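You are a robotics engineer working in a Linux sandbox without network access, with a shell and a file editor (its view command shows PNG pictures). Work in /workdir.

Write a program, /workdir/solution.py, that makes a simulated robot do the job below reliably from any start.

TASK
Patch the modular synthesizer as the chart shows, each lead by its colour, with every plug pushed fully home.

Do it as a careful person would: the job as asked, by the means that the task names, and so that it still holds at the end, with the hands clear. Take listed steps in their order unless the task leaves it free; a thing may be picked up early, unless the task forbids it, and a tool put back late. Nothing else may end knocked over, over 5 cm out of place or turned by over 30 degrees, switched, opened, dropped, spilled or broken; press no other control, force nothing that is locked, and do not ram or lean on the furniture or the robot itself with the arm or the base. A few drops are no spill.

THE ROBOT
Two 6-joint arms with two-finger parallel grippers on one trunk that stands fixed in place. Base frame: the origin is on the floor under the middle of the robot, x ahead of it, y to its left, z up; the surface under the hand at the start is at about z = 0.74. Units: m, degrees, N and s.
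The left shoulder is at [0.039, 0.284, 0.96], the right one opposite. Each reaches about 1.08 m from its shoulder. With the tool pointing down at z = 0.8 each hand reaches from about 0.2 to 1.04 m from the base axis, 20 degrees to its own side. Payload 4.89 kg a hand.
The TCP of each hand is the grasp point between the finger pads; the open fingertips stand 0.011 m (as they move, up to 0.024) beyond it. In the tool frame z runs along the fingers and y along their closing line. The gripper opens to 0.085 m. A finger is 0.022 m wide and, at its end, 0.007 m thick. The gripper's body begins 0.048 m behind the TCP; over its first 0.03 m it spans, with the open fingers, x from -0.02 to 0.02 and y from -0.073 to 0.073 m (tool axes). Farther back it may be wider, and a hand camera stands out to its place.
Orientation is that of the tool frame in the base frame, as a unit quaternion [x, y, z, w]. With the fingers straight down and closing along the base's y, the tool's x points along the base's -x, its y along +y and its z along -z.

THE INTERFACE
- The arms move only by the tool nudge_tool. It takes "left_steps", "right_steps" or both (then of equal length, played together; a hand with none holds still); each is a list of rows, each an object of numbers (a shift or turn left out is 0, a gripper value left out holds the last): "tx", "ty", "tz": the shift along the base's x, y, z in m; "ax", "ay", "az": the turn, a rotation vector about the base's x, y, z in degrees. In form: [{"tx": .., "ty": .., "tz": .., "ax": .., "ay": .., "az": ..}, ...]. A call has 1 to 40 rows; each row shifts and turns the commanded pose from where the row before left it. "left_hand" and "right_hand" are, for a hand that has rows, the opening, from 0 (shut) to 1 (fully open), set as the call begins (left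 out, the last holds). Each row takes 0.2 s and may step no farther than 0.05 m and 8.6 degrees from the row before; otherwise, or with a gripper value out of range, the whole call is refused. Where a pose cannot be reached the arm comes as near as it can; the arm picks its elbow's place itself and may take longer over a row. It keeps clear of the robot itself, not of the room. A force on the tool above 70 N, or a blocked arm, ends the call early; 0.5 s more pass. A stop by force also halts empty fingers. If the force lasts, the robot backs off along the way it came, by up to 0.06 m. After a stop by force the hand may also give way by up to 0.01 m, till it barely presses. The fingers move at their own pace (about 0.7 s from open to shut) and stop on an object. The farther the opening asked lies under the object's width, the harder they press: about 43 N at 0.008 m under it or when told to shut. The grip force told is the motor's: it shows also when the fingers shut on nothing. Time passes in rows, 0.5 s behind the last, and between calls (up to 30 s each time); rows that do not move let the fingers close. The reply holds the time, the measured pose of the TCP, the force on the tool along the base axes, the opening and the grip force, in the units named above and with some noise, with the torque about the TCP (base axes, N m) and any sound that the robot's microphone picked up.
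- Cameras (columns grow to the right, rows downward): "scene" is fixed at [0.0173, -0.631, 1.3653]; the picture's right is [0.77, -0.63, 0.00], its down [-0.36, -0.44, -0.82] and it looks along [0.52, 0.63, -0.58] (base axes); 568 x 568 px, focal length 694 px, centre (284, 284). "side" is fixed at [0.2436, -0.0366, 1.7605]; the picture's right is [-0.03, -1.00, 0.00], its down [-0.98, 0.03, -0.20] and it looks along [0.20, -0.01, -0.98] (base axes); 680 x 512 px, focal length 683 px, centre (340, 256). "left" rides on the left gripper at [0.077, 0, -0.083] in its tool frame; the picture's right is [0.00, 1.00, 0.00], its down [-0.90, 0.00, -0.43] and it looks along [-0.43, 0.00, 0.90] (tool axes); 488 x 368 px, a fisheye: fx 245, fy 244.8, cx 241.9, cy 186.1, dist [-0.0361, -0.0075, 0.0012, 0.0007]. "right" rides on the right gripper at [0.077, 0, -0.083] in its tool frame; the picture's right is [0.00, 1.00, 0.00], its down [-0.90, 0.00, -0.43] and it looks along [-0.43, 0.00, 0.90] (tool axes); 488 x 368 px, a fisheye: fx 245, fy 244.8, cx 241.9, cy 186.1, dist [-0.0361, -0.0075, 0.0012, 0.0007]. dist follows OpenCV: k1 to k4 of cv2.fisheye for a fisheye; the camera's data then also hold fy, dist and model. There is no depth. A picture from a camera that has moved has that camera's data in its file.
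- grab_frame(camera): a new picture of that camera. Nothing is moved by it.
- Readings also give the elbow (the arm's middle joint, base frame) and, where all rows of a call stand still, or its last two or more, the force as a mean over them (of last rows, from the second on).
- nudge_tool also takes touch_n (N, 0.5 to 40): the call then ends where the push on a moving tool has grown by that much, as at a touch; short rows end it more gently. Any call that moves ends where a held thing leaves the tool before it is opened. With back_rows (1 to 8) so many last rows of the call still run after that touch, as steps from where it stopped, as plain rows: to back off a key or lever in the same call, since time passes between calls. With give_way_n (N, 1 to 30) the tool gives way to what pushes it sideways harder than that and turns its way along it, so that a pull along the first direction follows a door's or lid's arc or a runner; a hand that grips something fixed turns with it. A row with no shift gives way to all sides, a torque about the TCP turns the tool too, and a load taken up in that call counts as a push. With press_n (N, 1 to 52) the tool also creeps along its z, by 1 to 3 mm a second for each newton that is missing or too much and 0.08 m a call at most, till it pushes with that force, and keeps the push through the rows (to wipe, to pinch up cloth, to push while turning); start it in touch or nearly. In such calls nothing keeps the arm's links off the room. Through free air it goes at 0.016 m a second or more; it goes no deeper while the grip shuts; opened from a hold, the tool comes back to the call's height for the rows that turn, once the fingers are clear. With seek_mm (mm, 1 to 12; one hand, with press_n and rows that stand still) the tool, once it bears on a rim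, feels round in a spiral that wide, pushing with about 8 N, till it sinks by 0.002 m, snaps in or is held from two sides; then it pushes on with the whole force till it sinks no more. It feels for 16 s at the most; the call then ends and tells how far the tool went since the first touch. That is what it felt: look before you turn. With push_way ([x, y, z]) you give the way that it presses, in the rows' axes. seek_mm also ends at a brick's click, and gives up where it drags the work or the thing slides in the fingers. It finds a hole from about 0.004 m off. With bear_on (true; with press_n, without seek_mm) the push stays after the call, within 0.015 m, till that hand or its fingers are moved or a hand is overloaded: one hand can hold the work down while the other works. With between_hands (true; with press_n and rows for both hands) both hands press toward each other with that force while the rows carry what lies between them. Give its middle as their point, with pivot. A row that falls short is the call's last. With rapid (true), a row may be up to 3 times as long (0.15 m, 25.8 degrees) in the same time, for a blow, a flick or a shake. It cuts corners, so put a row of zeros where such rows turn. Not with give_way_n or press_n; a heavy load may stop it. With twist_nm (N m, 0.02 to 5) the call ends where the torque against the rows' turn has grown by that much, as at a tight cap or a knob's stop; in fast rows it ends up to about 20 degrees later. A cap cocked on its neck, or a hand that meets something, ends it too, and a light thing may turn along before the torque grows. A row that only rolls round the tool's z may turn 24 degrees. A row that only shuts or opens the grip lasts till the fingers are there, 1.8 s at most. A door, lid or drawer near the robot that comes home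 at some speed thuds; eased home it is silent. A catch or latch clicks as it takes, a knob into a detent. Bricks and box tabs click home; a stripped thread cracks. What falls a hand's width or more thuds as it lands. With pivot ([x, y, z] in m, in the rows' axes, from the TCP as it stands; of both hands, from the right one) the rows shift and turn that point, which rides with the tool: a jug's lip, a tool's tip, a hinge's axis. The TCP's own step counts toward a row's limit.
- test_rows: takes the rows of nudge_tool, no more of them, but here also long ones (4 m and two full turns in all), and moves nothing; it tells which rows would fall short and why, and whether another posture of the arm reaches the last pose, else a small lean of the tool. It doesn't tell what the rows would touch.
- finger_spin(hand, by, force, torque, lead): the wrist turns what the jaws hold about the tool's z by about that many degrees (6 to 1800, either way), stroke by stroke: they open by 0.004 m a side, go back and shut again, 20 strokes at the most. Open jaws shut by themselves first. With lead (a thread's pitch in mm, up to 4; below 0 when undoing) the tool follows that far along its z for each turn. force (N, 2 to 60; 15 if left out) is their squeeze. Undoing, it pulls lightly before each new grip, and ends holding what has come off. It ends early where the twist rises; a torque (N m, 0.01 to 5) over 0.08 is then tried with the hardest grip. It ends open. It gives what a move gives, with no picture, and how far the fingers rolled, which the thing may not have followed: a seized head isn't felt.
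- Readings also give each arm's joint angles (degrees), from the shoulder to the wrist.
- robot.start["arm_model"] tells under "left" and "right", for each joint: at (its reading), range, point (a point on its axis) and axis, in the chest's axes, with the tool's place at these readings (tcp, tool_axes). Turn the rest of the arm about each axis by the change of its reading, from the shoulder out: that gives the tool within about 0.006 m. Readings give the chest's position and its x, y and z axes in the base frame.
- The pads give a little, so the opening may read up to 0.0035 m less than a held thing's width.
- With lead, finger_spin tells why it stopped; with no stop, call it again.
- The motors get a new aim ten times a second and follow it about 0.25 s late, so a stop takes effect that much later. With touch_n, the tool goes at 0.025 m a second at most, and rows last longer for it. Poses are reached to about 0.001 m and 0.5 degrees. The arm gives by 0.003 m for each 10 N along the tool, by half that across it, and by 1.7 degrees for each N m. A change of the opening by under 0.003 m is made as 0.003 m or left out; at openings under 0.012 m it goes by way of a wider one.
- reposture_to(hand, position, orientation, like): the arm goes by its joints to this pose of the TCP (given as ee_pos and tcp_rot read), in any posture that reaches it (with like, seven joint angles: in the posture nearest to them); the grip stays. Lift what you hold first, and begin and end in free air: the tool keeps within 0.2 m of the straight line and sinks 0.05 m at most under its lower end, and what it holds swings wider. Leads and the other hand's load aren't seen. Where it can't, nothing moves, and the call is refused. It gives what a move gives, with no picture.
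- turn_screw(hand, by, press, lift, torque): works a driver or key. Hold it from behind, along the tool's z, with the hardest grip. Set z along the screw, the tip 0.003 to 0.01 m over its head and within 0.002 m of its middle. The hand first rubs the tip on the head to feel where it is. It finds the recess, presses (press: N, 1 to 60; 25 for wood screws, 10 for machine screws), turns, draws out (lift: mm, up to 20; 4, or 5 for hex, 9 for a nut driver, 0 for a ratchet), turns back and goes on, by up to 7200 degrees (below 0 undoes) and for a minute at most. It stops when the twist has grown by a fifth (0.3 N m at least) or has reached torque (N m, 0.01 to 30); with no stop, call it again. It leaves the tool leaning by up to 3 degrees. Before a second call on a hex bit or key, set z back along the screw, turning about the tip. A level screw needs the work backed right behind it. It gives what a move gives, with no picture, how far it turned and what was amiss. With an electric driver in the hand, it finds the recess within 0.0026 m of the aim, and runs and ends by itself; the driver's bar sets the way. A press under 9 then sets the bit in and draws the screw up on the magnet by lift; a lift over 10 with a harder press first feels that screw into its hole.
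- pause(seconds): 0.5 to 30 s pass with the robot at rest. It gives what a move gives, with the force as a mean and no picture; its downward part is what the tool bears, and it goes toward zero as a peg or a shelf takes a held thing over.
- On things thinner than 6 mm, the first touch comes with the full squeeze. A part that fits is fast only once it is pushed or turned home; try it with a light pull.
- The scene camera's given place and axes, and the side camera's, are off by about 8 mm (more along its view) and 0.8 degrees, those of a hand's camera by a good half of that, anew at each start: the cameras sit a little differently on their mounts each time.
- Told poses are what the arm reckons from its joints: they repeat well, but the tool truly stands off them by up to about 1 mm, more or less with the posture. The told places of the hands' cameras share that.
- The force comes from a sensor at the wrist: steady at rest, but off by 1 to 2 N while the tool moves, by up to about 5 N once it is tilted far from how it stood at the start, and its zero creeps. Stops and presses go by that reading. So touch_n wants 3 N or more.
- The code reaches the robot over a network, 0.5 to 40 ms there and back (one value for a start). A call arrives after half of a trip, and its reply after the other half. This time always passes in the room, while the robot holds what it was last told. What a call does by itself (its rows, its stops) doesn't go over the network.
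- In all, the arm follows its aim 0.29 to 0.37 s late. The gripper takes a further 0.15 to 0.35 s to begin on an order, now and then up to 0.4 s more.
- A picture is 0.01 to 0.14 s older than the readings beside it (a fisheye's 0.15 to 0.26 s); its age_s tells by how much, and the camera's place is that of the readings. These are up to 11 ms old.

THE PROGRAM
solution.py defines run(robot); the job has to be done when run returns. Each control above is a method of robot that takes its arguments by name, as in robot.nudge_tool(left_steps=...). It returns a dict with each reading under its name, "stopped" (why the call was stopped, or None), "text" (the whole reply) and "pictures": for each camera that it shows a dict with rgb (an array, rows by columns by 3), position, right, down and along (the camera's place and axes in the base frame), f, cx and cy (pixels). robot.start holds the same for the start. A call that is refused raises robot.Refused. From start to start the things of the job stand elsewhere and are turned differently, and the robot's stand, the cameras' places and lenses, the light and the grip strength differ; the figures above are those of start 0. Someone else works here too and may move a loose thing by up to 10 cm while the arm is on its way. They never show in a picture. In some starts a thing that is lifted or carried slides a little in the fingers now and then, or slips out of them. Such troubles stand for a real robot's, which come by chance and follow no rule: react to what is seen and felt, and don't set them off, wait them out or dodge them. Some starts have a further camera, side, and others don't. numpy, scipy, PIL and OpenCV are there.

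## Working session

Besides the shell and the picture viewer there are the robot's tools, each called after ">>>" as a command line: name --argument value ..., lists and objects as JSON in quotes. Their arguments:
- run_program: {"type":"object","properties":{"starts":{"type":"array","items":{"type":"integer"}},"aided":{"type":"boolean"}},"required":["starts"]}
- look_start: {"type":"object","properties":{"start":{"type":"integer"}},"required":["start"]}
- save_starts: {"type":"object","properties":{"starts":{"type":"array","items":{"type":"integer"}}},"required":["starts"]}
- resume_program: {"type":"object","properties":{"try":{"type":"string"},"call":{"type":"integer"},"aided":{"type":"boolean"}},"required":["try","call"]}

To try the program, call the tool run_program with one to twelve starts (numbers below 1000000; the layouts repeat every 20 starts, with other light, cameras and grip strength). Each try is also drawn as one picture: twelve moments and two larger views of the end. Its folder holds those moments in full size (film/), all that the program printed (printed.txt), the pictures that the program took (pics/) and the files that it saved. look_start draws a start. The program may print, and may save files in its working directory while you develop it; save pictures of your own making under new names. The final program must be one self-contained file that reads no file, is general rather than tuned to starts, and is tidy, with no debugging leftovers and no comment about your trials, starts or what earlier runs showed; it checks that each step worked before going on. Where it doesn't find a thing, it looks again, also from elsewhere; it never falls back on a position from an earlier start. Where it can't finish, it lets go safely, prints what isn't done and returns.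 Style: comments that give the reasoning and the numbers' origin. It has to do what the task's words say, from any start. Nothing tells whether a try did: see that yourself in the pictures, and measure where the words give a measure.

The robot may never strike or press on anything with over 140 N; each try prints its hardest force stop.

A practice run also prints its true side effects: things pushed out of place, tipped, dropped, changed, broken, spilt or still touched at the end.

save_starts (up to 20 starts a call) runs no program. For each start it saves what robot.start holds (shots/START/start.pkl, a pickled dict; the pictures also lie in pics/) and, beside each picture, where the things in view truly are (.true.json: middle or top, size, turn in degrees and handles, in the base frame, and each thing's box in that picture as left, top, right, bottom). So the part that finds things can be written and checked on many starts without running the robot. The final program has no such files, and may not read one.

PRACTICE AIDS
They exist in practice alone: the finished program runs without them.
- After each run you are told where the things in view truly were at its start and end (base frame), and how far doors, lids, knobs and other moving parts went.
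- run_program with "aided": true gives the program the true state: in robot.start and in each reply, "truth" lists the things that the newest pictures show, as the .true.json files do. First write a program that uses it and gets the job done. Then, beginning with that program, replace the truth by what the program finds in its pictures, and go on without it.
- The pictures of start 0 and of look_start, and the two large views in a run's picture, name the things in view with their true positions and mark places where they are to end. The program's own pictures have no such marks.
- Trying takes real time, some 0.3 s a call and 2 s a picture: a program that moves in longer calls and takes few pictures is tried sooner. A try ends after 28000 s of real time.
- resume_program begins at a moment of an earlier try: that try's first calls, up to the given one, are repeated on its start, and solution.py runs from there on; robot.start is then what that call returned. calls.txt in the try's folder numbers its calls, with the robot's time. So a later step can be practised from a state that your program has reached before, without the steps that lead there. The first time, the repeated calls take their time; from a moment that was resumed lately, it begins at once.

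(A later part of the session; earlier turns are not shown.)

```bash
cd /workdir && ls && wc -l src/*.py
```

```text
build.sh
dev.py
e1.py
e2.py
e3.py
e4.py
e5.py
e6.py
e7.py
explib.py
lay.py
lg.py
lib0.py
mont.py
pics
resume.py
runs
shots
solution.py
src
src_v1
src_v2
src_v3
start0
sy.py
t1.py
t10.py
t11.py
t2.py
t3.py
t4.py
t5.py
t6.py
t7.py
t8.py
t9.py
tr.py
v
x1.py
x2.py
  175 src/a_base.py
  114 src/b_view.py
  213 src/c_boards.py
  169 src/d_plugs.py
   32 src/dev_hands.py
   98 src/e_room.py
  205 src/f_hands.py
  128 src/g_grasps.py
  503 src/h_job.py
   18 src/x_exp.py
  103 src/z_dev.py
 1758 total
```

```bash
cd /workdir && cat src/h_job.py
```

```text
# ------------------------------------------------------------------------ job

NARROW = 0.030      # opening that passes between two plugs 40 mm apart
WIDE = 0.045        # opening for a plug that sways in the air
HANG_Z = 1.22       # a lead held this high clears the bottles with its lower plug
HOVER = 0.11        # a pin this far over its jack has the jack and the other hand's plug in view
RETREAT = 0.06      # drawn back this far, the fingertips are well clear of a plug and its cord
HOME_FORCE = 22.0   # a plug snaps in at about 14 N
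ARM_STIFFNESS = 2600.0      # N/m, pushing down with the fingers at 45 degrees
# Yaws of a hand over the panel, inward from its fore-and-aft line. The outer ones serve for
# jacks so near the shoulder that the elbow would fold to its stop.
YAWS = np.array([20, 35, 5, 50, -10, 65, -25, 80, -40, 95, 110])
# A jack draws a pin in from about 1.5 mm off. Further tries aim beside it to cover an error that
# all pictures share, fore and aft first, since only one camera sees that direction.
AIMS = np.concatenate([[np.zeros(3)], 0.0015 * heading(np.array([180, 0, 90, 270])), 0.003 * heading(np.arange(180, 540, 45))])


class Job:
    def __init__(self, robot):
        self.hands = Hands(robot)
        self.synth = self.chart = self.lettering = None
        self.seated = {}        # jack: colour
        self.misses = {}        # jack: failed tries to enter it

    def jack_top(self, jack):
        return to_base(self.synth, on_panel(jack))

    def yaws(self, hand):
        return self.synth[2] - SIDE[hand] * YAWS

    def mind_plugs(self, but=None):
        """Make the plugs that are in count as obstacles."""
        self.hands.fixtures = np.concatenate([np.zeros((0, 4))] + [
            chain(self.jack_top(jack), self.jack_top(jack) + 0.04 * UP, 0.007, 5) for jack in self.seated if jack != but])

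    def park(self, hand):
        self.hands.must_go(hand, [(np.array([x, 0.42 * SIDE[hand], 1.10]), aim(0, 0)) for x in (0.40, 0.32)])

    # ---- looking round

    def overview(self, attempt=0):
        """Six pictures of the table and the chart; those from outside show how low the things at its ends are.

        Each further attempt looks from somewhere else.
        """
        views, shift = [], ((0, 0, 0), (0.05, 0.04, 0.05), (-0.05, -0.04, 0.03))[attempt % 3]
        for x, y, z, yaw, lean in ((0.42, 0.60, 1.08, 90, -5), (0.48, 0.28, 1.05, 0, -20), (0.45, 0.17, 1.10, 0, 20)):
            for hand in HANDS:
                self.hands.must_go(hand, [(np.array([x, y * SIDE[hand], z + up]) + shift, aim(-SIDE[hand] * yaw, lean))
                                          for up in (0, 0.06, 0.12)], FULL_OPEN)
            views += [self.hands.look(hand) for hand in HANDS]
        return views

    def set_up(self, attempt):
        """Find the synthesizer and the chart, calibrate both cameras and return what the chart says."""
        hands = self.hands
        views = self.overview(attempt)
        for hand in HANDS:
            balance_colours(hands.lenses[hand], [view for view in views if view.hand == hand])
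        for view in views:
            view.refresh()
        self.synth, synth_score = locate(views[2:], synth_pattern(), (0.55, 0, 0), (0.25, 0.36, 48))
        self.chart, chart_score = locate(views[2:], chart_pattern(), (0.7, 0, 0), (0.2, 0.36, 40))
        if min(synth_score, chart_score) < 0.5:     # in plain view both score about 0.8
            raise Trouble("did not find the synthesizer and the chart")
        hands.room = Room(views, self.synth, self.chart)
        for hand in HANDS:
            views += self.calibrate(hand)
        for view in views:
            view.refresh()
        self.chart, _ = locate(views[2:6], chart_pattern(), self.chart, (0.015, 0.015, 8))
        patch = read_chart(views, self.chart)
        if not patch:
            raise Trouble("could not read the chart")
        return patch

    def calibrate(self, hand):
        """Find how the camera sits on its mount, from the jacks' rings seen from six sides."""
        self.park(OTHER[hand])
        middle, views = to_base(self.synth, [-0.025, 0, PANEL_HEIGHT]), []
        for yaw, lean in ((0, -25), (60, -10), (0, 15), (-35, 40), (-85, 25), (-85, -15)):
            if self.hands.go(hand, [viewpoint(middle, self.synth[2] + SIDE[hand] * yaw, lean + more, distance)
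                                    for more in (0, 15) for distance in (0.23, 0.28)]):
                views.append(self.hands.look(hand))
        if len(views) < 4:
            raise Trouble(f"no room for the {hand} hand to look at the panel")
        self.synth, _ = locate(views, synth_pattern(), self.synth, (0.12, 0.12, 24))
        for reach in (0.022, 0.006, 0.004):
            self.synth, agree = fit_panel(views, self.synth, JACKS, reach, [self.hands.lenses[hand]])
            for view in views:
                view.refresh()
        if agree < 0.75 * len(JACKS) * len(views):
            raise Trouble(f"the {hand} camera did not make out the jacks")
        self.hands.room.synth, self.lettering = self.synth, Lettering(views, self.synth)
        return views

    def track_synth(self, views):
        """Find the synthesizer again, in case it was moved, and refine its place on the empty jacks."""
        rough, _ = locate(views, synth_pattern(), self.synth, (0.12, 0.12, 24))
        place, score = max((self.lettering.locate(views, middle) for middle in (self.synth, rough)), key=lambda found: found[1])
        if score > 0.27:        # the right place scores about 0.5, the best wrong one 0.2
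            empty = [jack for jack in JACKS if jack not in self.seated]
            self.synth = self.hands.room.synth = fit_panel(views, place, empty, 0.003)[0]
            self.mind_plugs()

    def survey(self, attempt):
        """Look at the whole table afresh, since anything loose may have been moved."""
        views = self.overview(attempt)
        self.track_synth(views[2:])
        place, score = locate(views[2:], chart_pattern(), self.chart, (0.12, 0.12, 16))
        if score > likeness(views[2:], chart_pattern(), self.chart[None])[0] + 0.15:
            self.chart = place
        self.hands.room = Room(views, self.synth, self.chart)
        return views

    # ---- taking a lead

    def take(self, hand, colour, plug, options, width):
        """Close the hand on a plug, after a last look from just outside the grasp. Returns the force read there."""
        hands = self.hands
        for _, (p, R), way_in, own in options[:12]:
            if hands.go(hand, [(p - APPROACH * way_in, R)], width, beyond=[(p, R)]):
                break
        else:
            raise Trouble(f"no free way to the {colour} plug")
        # A hanging plug creeps by some millimetres as its cord relaxes.
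        steps = np.stack(np.meshgrid(np.arange(-8, 9), np.arange(-8, 9)), -1).reshape(-1, 2)
        drifts = 0.001 * steps @ np.linalg.svd(way_in[None])[2][1:]
        scores = plug_score([hands.look(hand)], colour, plug.face + drifts, np.tile(plug.back, (len(drifts), 1)))
        best = (scores - 0.04 * np.linalg.norm(steps, axis=1)).argmax()
        if scores[best] < 0.35:
            raise Trouble(f"the {colour} plug is no longer where it was")
        if steps[best].any():
            hands.shift(hand, drifts[best], 0.01)
        rest = hands.force(hand)
        hands.shift(hand, APPROACH * way_in, 0.005, touch_n=8)
        hands.wait(hand, 1.0, 0.0)
        if not 0.010 < hands.width(hand) < 0.014:
            hands.release(hand, width)
            hands.shift(hand, -APPROACH * way_in, 0.01)
            raise Trouble(f"the {hand} hand missed the {colour} plug")
        hands.held[hand] = own
        return rest

    def pick(self, colour, attempt):
        """Find a loose plug of this colour, take it and lift it."""
        hands = self.hands
        views = self.survey(attempt)
        # A lead that slipped may lie on the panel, on a block or in the other leads' loops.
        rough = [plug for plug in find_plugs(views, colour, (0.1, -0.7, TABLE_Z + 0.002), (0.9, 0.7, TABLE_Z + (0.17 if attempt else 0.07)))
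                 if to_own(self.chart, plug.middle)[0] < 0 or abs(to_own(self.chart, plug.middle)[1]) > CHART_HALF_WIDTH]
        for guess in rough[:3]:
            near = "left" if guess.middle[1] > 0 else "right"
            self.park(OTHER[near])
            close = []
            for yaw, lean in ((-70, 5), (70, 5), (0, -35)):
                if hands.go(near, [viewpoint(guess.middle, yaw + 20 * (attempt % 3), lean, d) for d in (0.2, 0.24, 0.28, 0.33)], NARROW):
                    close.append(hands.look(near))
            plugs = [settled(plug) for plug in find_plugs(close, colour, guess.middle - [0.12, 0.12, 0.02], guess.middle + [0.12, 0.12, 0.03])
                     if plug.score > 0.55]
            hands.room = Room(views + close, self.synth, self.chart)
            for hand in (near, OTHER[near]):
                self.park(OTHER[hand])
                choices = [(options[0][0] + 5 * crowding(close, plug) - plug.score, plug, options)
                           for plug in plugs for options in [grasps(hands, hand, plug, -UP, NARROW)] if options]
                if choices:
                    # After a failure the other plug gets its turn.
                    _, plug, options = sorted(choices, key=lambda choice: choice[0])[attempt % len(choices)]
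                    return self.lift(hand, self.take(hand, colour, plug, options, NARROW))
        raise Trouble(f"found no {colour} plug to take")

    def draw_up(self, hand, rest, limit):
        """Raise a held plug in 2 cm steps till its lead hangs free; False if the cord holds it back with `limit` newtons."""
        hands, (p, R) = self.hands, self.hands.pose(hand)
        goals = [(np.append(p[:2], z), axes) for axes in (R, aim(0, 0)) for z in (HANG_Z - 0.06, HANG_Z - 0.1)]
        way = next(filter(None, (hands.route(hand, goal) for goal in goals)), None)
        if not way:
            raise Trouble(f"no free way up for the {hand} hand")
        for pose in zip(*poses_along((p, R), way, 0.02, 6)):
            hands.follow(hand, [pose])
            if np.linalg.norm(hands.force(hand) - rest) > limit:
                return False
        return True

    def draw_aside(self, hand, start):
        """Pull a plug that was taken at `start` flat along the case and out past its nearer end, as far as there is room."""
        hands, (_, R) = self.hands, self.hands.pose(hand)
        back, left, height = to_own(self.synth, start)
        for out in np.arange(0.24, 0.05, -0.03):
            for rise in (0.03, 0.06, 0.09):
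                for b in np.linspace(back, np.clip(back, -SYNTH_HALF[0], SYNTH_HALF[0]), 3):
                    end = to_base(self.synth, [b, left + np.copysign(out, left), height + rise])
                    way = [(start + 0.03 * UP, R), (end, R)]
                    if hands.margins({hand: poses_along(hands.pose(hand), way, 0.02, 8)}).min() > 0 and hands.in_reach({hand: way}):
                        hands.follow(hand, way[:1])
                        return hands.shift(hand, end - way[0][0], 0.005, touch_n=14)

    def lift(self, hand, rest):
        """Raise a lead; `rest` is the force that the hand reads with nothing pulling.

        A cord that is caught under the case comes out at about 7 N. Pulled upward, that levers
        the plug out of the fingers; pulled to the front, it swings the case round.
        """
        start = self.hands.pose(hand)[0]
        if not self.draw_up(hand, rest, 2.5):
            self.draw_aside(hand, start)
            if not self.draw_up(hand, rest, 11):
                self.put_down()
                raise Trouble("the cord is caught")

    def hang_pose(self, hand, out=0.03, below=0.0, yaw=50):
        """A pose high in front of the synthesizer, `out` to the hand's own side and facing `yaw` inward."""
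        x = np.clip(self.synth[0] - 0.17, 0.35, 0.42)
        return np.array([x, out * SIDE[hand], HANG_Z - below]), aim(-yaw * SIDE[hand], BEST_SLANT)

    def hang(self, hand):
        """Hold a lead up by one plug, in front of the synthesizer."""
        self.park(OTHER[hand])
        if self.hands.pose(hand)[0][2] < HANG_Z - 0.11:
            self.lift(hand, self.hands.force(hand))
        self.hands.must_go(hand, [self.hang_pose(hand)])

    def hand_over(self, holder):
        """With a plug in each hand, lower the other hand's to where it will hang and let it go there."""
        hands, other = self.hands, OTHER[holder]
        hands.go_together({hand: self.hang_pose(hand, 0.09, 0.12, 35) for hand in HANDS})
        hands.go_together({holder: self.hang_pose(holder), other: self.hang_pose(other, 0.08, 0.16, 35)})
        self.let_go(other, WIDE)

    def take_hanging(self, hand, colour):
        """Take the plug that hangs from the other hand.

        The cord keeps some of its last bend, so the plug may point any way; end-on it is not recognised.
        """
        hands = self.hands
        top = hands.pose(OTHER[hand])[0]
        guess, views = top + 0.05 * heading(50 * SIDE[hand]) - 0.25 * UP, []
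        for yaw, leans in ((90, (38, 48)), (10, (38, 48)), (50, (75, 60)), (110, (75, 60)), (-10, (75, 60))):
            if not hands.go(hand, [viewpoint(guess, -SIDE[hand] * yaw, lean, d) for lean in leans for d in (0.23, 0.28, 0.2)], WIDE):
                continue
            hands.wait(hand, 2.0)
            views.append(hands.look(hand))
            plugs = find_plugs(views, colour, guess - 0.1, guess + 0.1)
            if plugs and plugs[0].score > (0.8 if len(views) < 4 else 0.55):
                return self.take(hand, colour, plugs[0], grasps(hands, hand, plugs[0], heading(-45 * SIDE[hand]), WIDE), WIDE)
        raise Trouble(f"saw no {colour} plug hanging")

    def let_go(self, hand, width=NARROW):
        """Open the hand and draw it back along its fingers, so that no cord stays between them."""
        self.hands.release(hand, width)
        self.hands.shift(hand, -RETREAT * self.hands.pose(hand)[1][:, 2], 0.015)

    def put_down(self):
        """Lower whatever plug is held to the table and let it go there."""
        hands = self.hands
        if len(hands.held) == 2:
            self.hand_over("left")
        for hand in list(hands.held):
            self.park(OTHER[hand])
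            p, R = hands.pose(hand)
            front = to_base(self.synth, [-0.13, np.clip(to_own(self.synth, p)[1], -0.1, 0.1), 0])
            hands.go(hand, [(np.append(spot[:2], TABLE_Z + z), axes) for z in (0.05, 0.09) for spot in (p, front) for axes in (R, aim(0, 0))])
            self.let_go(hand, WIDE)

    def grip_at(self, hand, jack):
        """Close the hand on the plug that stands in a jack; False if there is none."""
        hands, own = self.hands, plug_in_pads(BEST_SLANT, 0.011)[0]
        self.mind_plugs(but=jack)
        for yaw in self.yaws(hand):
            p, R = upright(own, yaw, self.jack_top(jack) + (0.002 - PIN_LENGTH) * UP)
            if hands.margins({hand: (p[None], R[None])}, NARROW)[0] > 0 and hands.go(hand, [(p - 0.09 * R[:, 2], R)], NARROW, [(p, R)]):
                break
        else:
            raise Trouble("no free way to a plug in the panel")
        hands.shift(hand, 0.09 * R[:, 2], 0.005, touch_n=8)
        hands.wait(hand, 1.0, 0.0)
        if hands.width(hand) < 0.010:
            self.let_go(hand)
            return False
        hands.held[hand] = own
        return True

    def unplug(self, hand, jack):
        """Draw a plug out of its jack, which takes about 7 N: less than the synthesizer weighs."""
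        gripped = self.grip_at(hand, jack)
        del self.seated[jack]
        if gripped:
            self.hands.shift(hand, 0.03 * UP, 0.002)

    # ---- plugging in

    def stances(self, hand, jack):
        """Poses for both hands, best first, with this hand's pin over a jack and room to push it home.

        The other hand stands near enough to keep a lead between them slack, and its camera
        sees the pin from the side, clear of its own fingers.
        """
        hands, other, own = self.hands, OTHER[hand], self.hands.held[hand]
        k, j, bearing, apart = (g.ravel() for g in np.meshgrid(*[np.arange(len(YAWS))] * 2, (90, 70, 110, 50), (0.15, 0.18)))
        tip = self.jack_top(jack) + HOVER * UP
        p, R = upright(own, self.yaws(hand)[k], tip)
        q, Q = p + apart[:, None] * heading(self.synth[2] + SIDE[other] * bearing), aim(self.yaws(other)[j], BEST_SLANT)
        sight = unit(tip - q - Q @ CAMERA)
        in_tool, sideways = np.einsum("ni,nij->nj", sight, Q), np.abs((sight * R[:, :, 1]).sum(1))
        use = np.flatnonzero((in_tool @ CAMERA_AXIS > 0.62) & (np.abs(in_tool[:, 1]) > 0.25) & (sideways > 0.55))
        p, R, q, Q = p[use], R[use], q[use], Q[use]
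        home = p - (HOVER + PIN_LENGTH) * UP
        spare = np.minimum.reduce([hands.margins({hand: (points, R), other: (q, Q)}, pins=points is p)
                                   for points in (p, (p + home) / 2, home, home - RETREAT * R[:, :, 2])])
        cost = (0.1 * k + 0.04 * j + 10 * apart + 0.01 * np.abs(bearing - 90) - sideways)[use] - 30 * np.minimum(spare, 0.01)
        return [{hand: (p[n], R[n]), other: (q[n], Q[n])} for n in np.argsort(cost) if spare[n] > 0]

    def hover(self, hand, jack):
        hands, other, stances = self.hands, OTHER[hand], self.stances(hand, jack)
        for stance in stances[:6] + stances[6:60:4]:
            if hands.go_together(stance, {hand: stance[hand][0] - (HOVER + PIN_LENGTH) * UP, other: stance[other][0]}):
                return
        # An empty hand need not keep in step, and can go round.
        if stances and other not in hands.held:
            self.park(other)
            if hands.go(hand, [stances[0][hand]]) and hands.go(other, [stances[0][other]]):
                return
        raise Trouble("no room for both hands over the panel")

    def check_grips(self, colour):
        """Look with both cameras at the panel, and at how each plug that both can see sits in its hand."""
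        hands = self.hands
        views = [hands.look(hand) for hand in HANDS]
        self.track_synth(views)
        for hand, own in list(hands.held.items()):
            if all(view.sees(own.carried(*hands.pose(hand)).tip[None])[0] for view in views if view.hand != hand):
                hands.held[hand] = find_held(views, colour, hand, own)

    def press(self, hand, jack, rest):
        """Push down in 2 mm steps till the plug is home or its pin bears on the panel; True if it snapped in."""
        hands, snapped = self.hands, False
        for _ in range(20):
            force = (hands.force(hand) - rest)[2]
            depth = self.jack_top(jack)[2] - hands.held[hand].carried(*hands.pose(hand)).tip[2]
            snapped |= "snap" in hands.reading["text"]
            if force > (HOME_FORCE if depth > 0.0025 else 9) or depth > PIN_LENGTH + 0.008:
                break
            hands.shift(hand, -0.002 * UP, 0.001)
        hands.shift(hand, max(force, 0) / ARM_STIFFNESS * UP, 0.002)
        return snapped

    def insert(self, hand, colour, jack):
        """One try to push a plug into its jack. A miss shifts it in the fingers, so the next try looks again."""
        hands, misses = self.hands, self.misses.get(jack, 0)
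        own, (_, R) = hands.held[hand], hands.pose(hand)
        yaw = np.degrees(np.arctan2(-R[0, 1], R[1, 1]))
        p, R = upright(own, yaw, self.jack_top(jack) + AIMS[misses % len(AIMS)] + 0.004 * UP)
        hands.follow(hand, [(p + 0.08 * UP, R), (p + 0.012 * UP, R)], step=0.02)
        hands.follow(hand, [(p, R)], step=0.005)
        rest = hands.force(hand)
        hands.shift(hand, -0.007 * UP, 0.002)
        if self.press(hand, jack, rest):
            self.seated[jack] = colour
            self.let_go(hand)
            self.mind_plugs()
        else:
            self.misses[jack] = misses + 1
            hands.follow(hand, [(p + 0.01 * UP, R)], step=0.004)

    # ---- the whole patch

    def advance(self, colour, jacks, attempt):
        """Take the next step for one lead, from whatever the hands hold and whatever is plugged in."""
        hands = self.hands
        jack_of = dict(zip(HANDS, jacks))
        waiting = [hand for hand in HANDS if jack_of[hand] not in self.seated]

        def ready():
            return [hand for hand in hands.held if fit_to_insert(hands.held[hand])]

        if set(waiting) <= set(ready()):
            hand, place = waiting[0], self.synth
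            self.hover(hand, jack_of[hand])
            self.check_grips(colour)
            # If the synthesizer was moved, the stance has to be chosen anew.
            if set(waiting) <= set(ready()) and np.abs(self.synth - place)[:2].max() < 0.01:
                self.insert(hand, colour, jack_of[hand])
        elif len(waiting) == 1:
            # The cord is too short to regrip one end while the other is in.
            hand = OTHER[waiting[0]]
            if waiting[0] not in hands.held:
                self.park(waiting[0])
            self.unplug(hand, jack_of[hand])
        elif not hands.held:
            self.pick(colour, attempt)
        else:
            holder = (ready() or list(hands.held))[0]
            if OTHER[holder] in hands.held:
                self.hand_over(holder)
            self.hang(holder)
            self.take_hanging(OTHER[holder], colour)

    def patch(self, colour, jacks):
        """Plug in one lead, which takes four steps if nothing goes wrong."""
        troubles = 0
        for _ in range(40):
            if all(jack in self.seated for jack in jacks) or troubles == 6:
                break
            try:
                self.advance(colour, jacks, troubles)
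            except Trouble as trouble:
                print(f"{colour} lead: {trouble}")
                troubles += 1
                for hand in HANDS:      # shut fingers without a plug may have its cord
                    if hand not in self.hands.held and self.hands.width(hand) < 0.02:
                        self.let_go(hand, WIDE)
        self.put_down()

    def inspect(self):
        """Look at every plug that should be in. One that is not seen to be home is felt for and pushed again."""
        hands, views = self.hands, []
        self.survey(0)
        for hand in HANDS:
            self.park(OTHER[hand])
            for side, yaw in ((0.07, -40), (0.07, -10), (0.03, 20)):
                target = to_base(self.synth, [-0.025, SIDE[hand] * side, PANEL_HEIGHT])
                if hands.go(hand, [viewpoint(target, self.synth[2] + SIDE[hand] * (yaw + more), lean, distance)
                                   for distance in (0.26, 0.3) for lean in (35, 20) for more in (0, 15, -15)]):
                    views.append(hands.look(hand))
        if len(views) < 2:
            raise Trouble("no room to look at the plugs")
        self.track_synth(views)
        for jack, colour in list(self.seated.items()):
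            # A plug that has not snapped in stands 4 mm higher; one that has, reads about 1 mm.
            if standing_proud(views, colour, self.jack_top(jack)) > 0.003:
                hand = "left" if jack[0] < 3 else "right"
                self.park(OTHER[hand])
                if self.grip_at(hand, jack):
                    self.press(hand, jack, hands.force(hand))
                    self.let_go(hand)
                else:
                    del self.seated[jack]
                self.mind_plugs()


def settled(plug):
    """A plug that is seen within 2.5 mm of lying flat on the table does lie flat."""
    rest = TABLE_Z + BARREL_RADIUS
    if plug.middle[2] > rest + 0.0025 or abs(plug.back[2]) > 0.2:
        return plug
    return Plug(np.append(plug.face[:2], rest), unit(plug.back * [1, 1, 0]), plug.score)


def crowding(views, plug):
    """The share of the spots where the fingers come down beside a plug that some cord covers."""
    across = unit(np.cross(UP, plug.back) + 1e-9)
    spots = np.array([plug.face + s * plug.back + a * side * across - 0.003 * UP
                      for s in np.arange(0.010, 0.03, 0.003) for a in np.arange(0.011, 0.03, 0.002) for side in (-1, 1)])
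    covered = [np.max([view.sample(coloured(view, colour), spots) for colour in LEAD_COLOURS], axis=0) for view in views]
    return float((np.median(covered, axis=0) > 0.3).mean())


def standing_proud(views, colour, jack_top):
    """How far the foot of the plug in a jack stands over the panel; infinite if no view shows it."""
    lifts, found = np.arange(-0.006, 0.02, 0.00025), []
    for view in views:
        toward = turn(np.outer([-0.35, 0, 0.35], UP)) @ unit((view.eye - jack_top) * [1, 1, 0])
        front = jack_top + BARREL_RADIUS * toward + lifts[:, None, None] * UP
        shares = {c: view.sample(coloured(view, c), front).mean(1) for c in LEAD_COLOURS}
        own = shares.pop(colour)
        if own[lifts > 0.012].mean() > 0.6 and np.max(list(shares.values())) < 0.45:      # else another lead is in the way
            # The foot is the sharpest edge where the colour sets in; edges below the panel are its print.
            edge = np.linalg.norm(ndimage.gaussian_filter1d(view.sample(view.rgb, front).mean(1), 3, 0, order=1), axis=1)
            found.append(lifts[(edge * ndimage.gaussian_filter1d(own, 12, order=1) * (lifts > -0.0015)).argmax()])
    return np.median(found) if found else np.inf


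def run(robot):
    job, patch, checked = Job(robot), None, False
    try:
        for attempt in range(4):
            try:
                patch = patch or job.set_up(attempt)
                # The rear row comes first, while no plug stands in front of it.
                for colour, jacks in sorted(patch.items(), key=lambda item: [row for _, row in item[1]].count("front")):
                    job.patch(colour, jacks)
                job.inspect()
                checked = len(job.seated) == 2 * len(patch)
                if checked:
                    break
            except Trouble as trouble:
                print(trouble)
        job.put_down()
        for hand in HANDS:
            job.park(hand)
    except (Trouble, robot.Refused) as trouble:
        print(f"stopped: {trouble}")
        for hand in list(job.hands.held):
            job.hands.release(hand, WIDE)
    if checked:
        print("Done: every lead is patched as the chart shows and was seen to be home.")
    elif patch:
        left = [colour for colour, jacks in patch.items() if any(jack not in job.seated for jack in jacks)]
        print("Not done: " + (f"these leads are not in: {', '.join(left)}." if left else "not every plug was seen to be home."))
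    else:
        print("Not done: no lead is patched, since the synthesizer or the chart could not be made out.")
```

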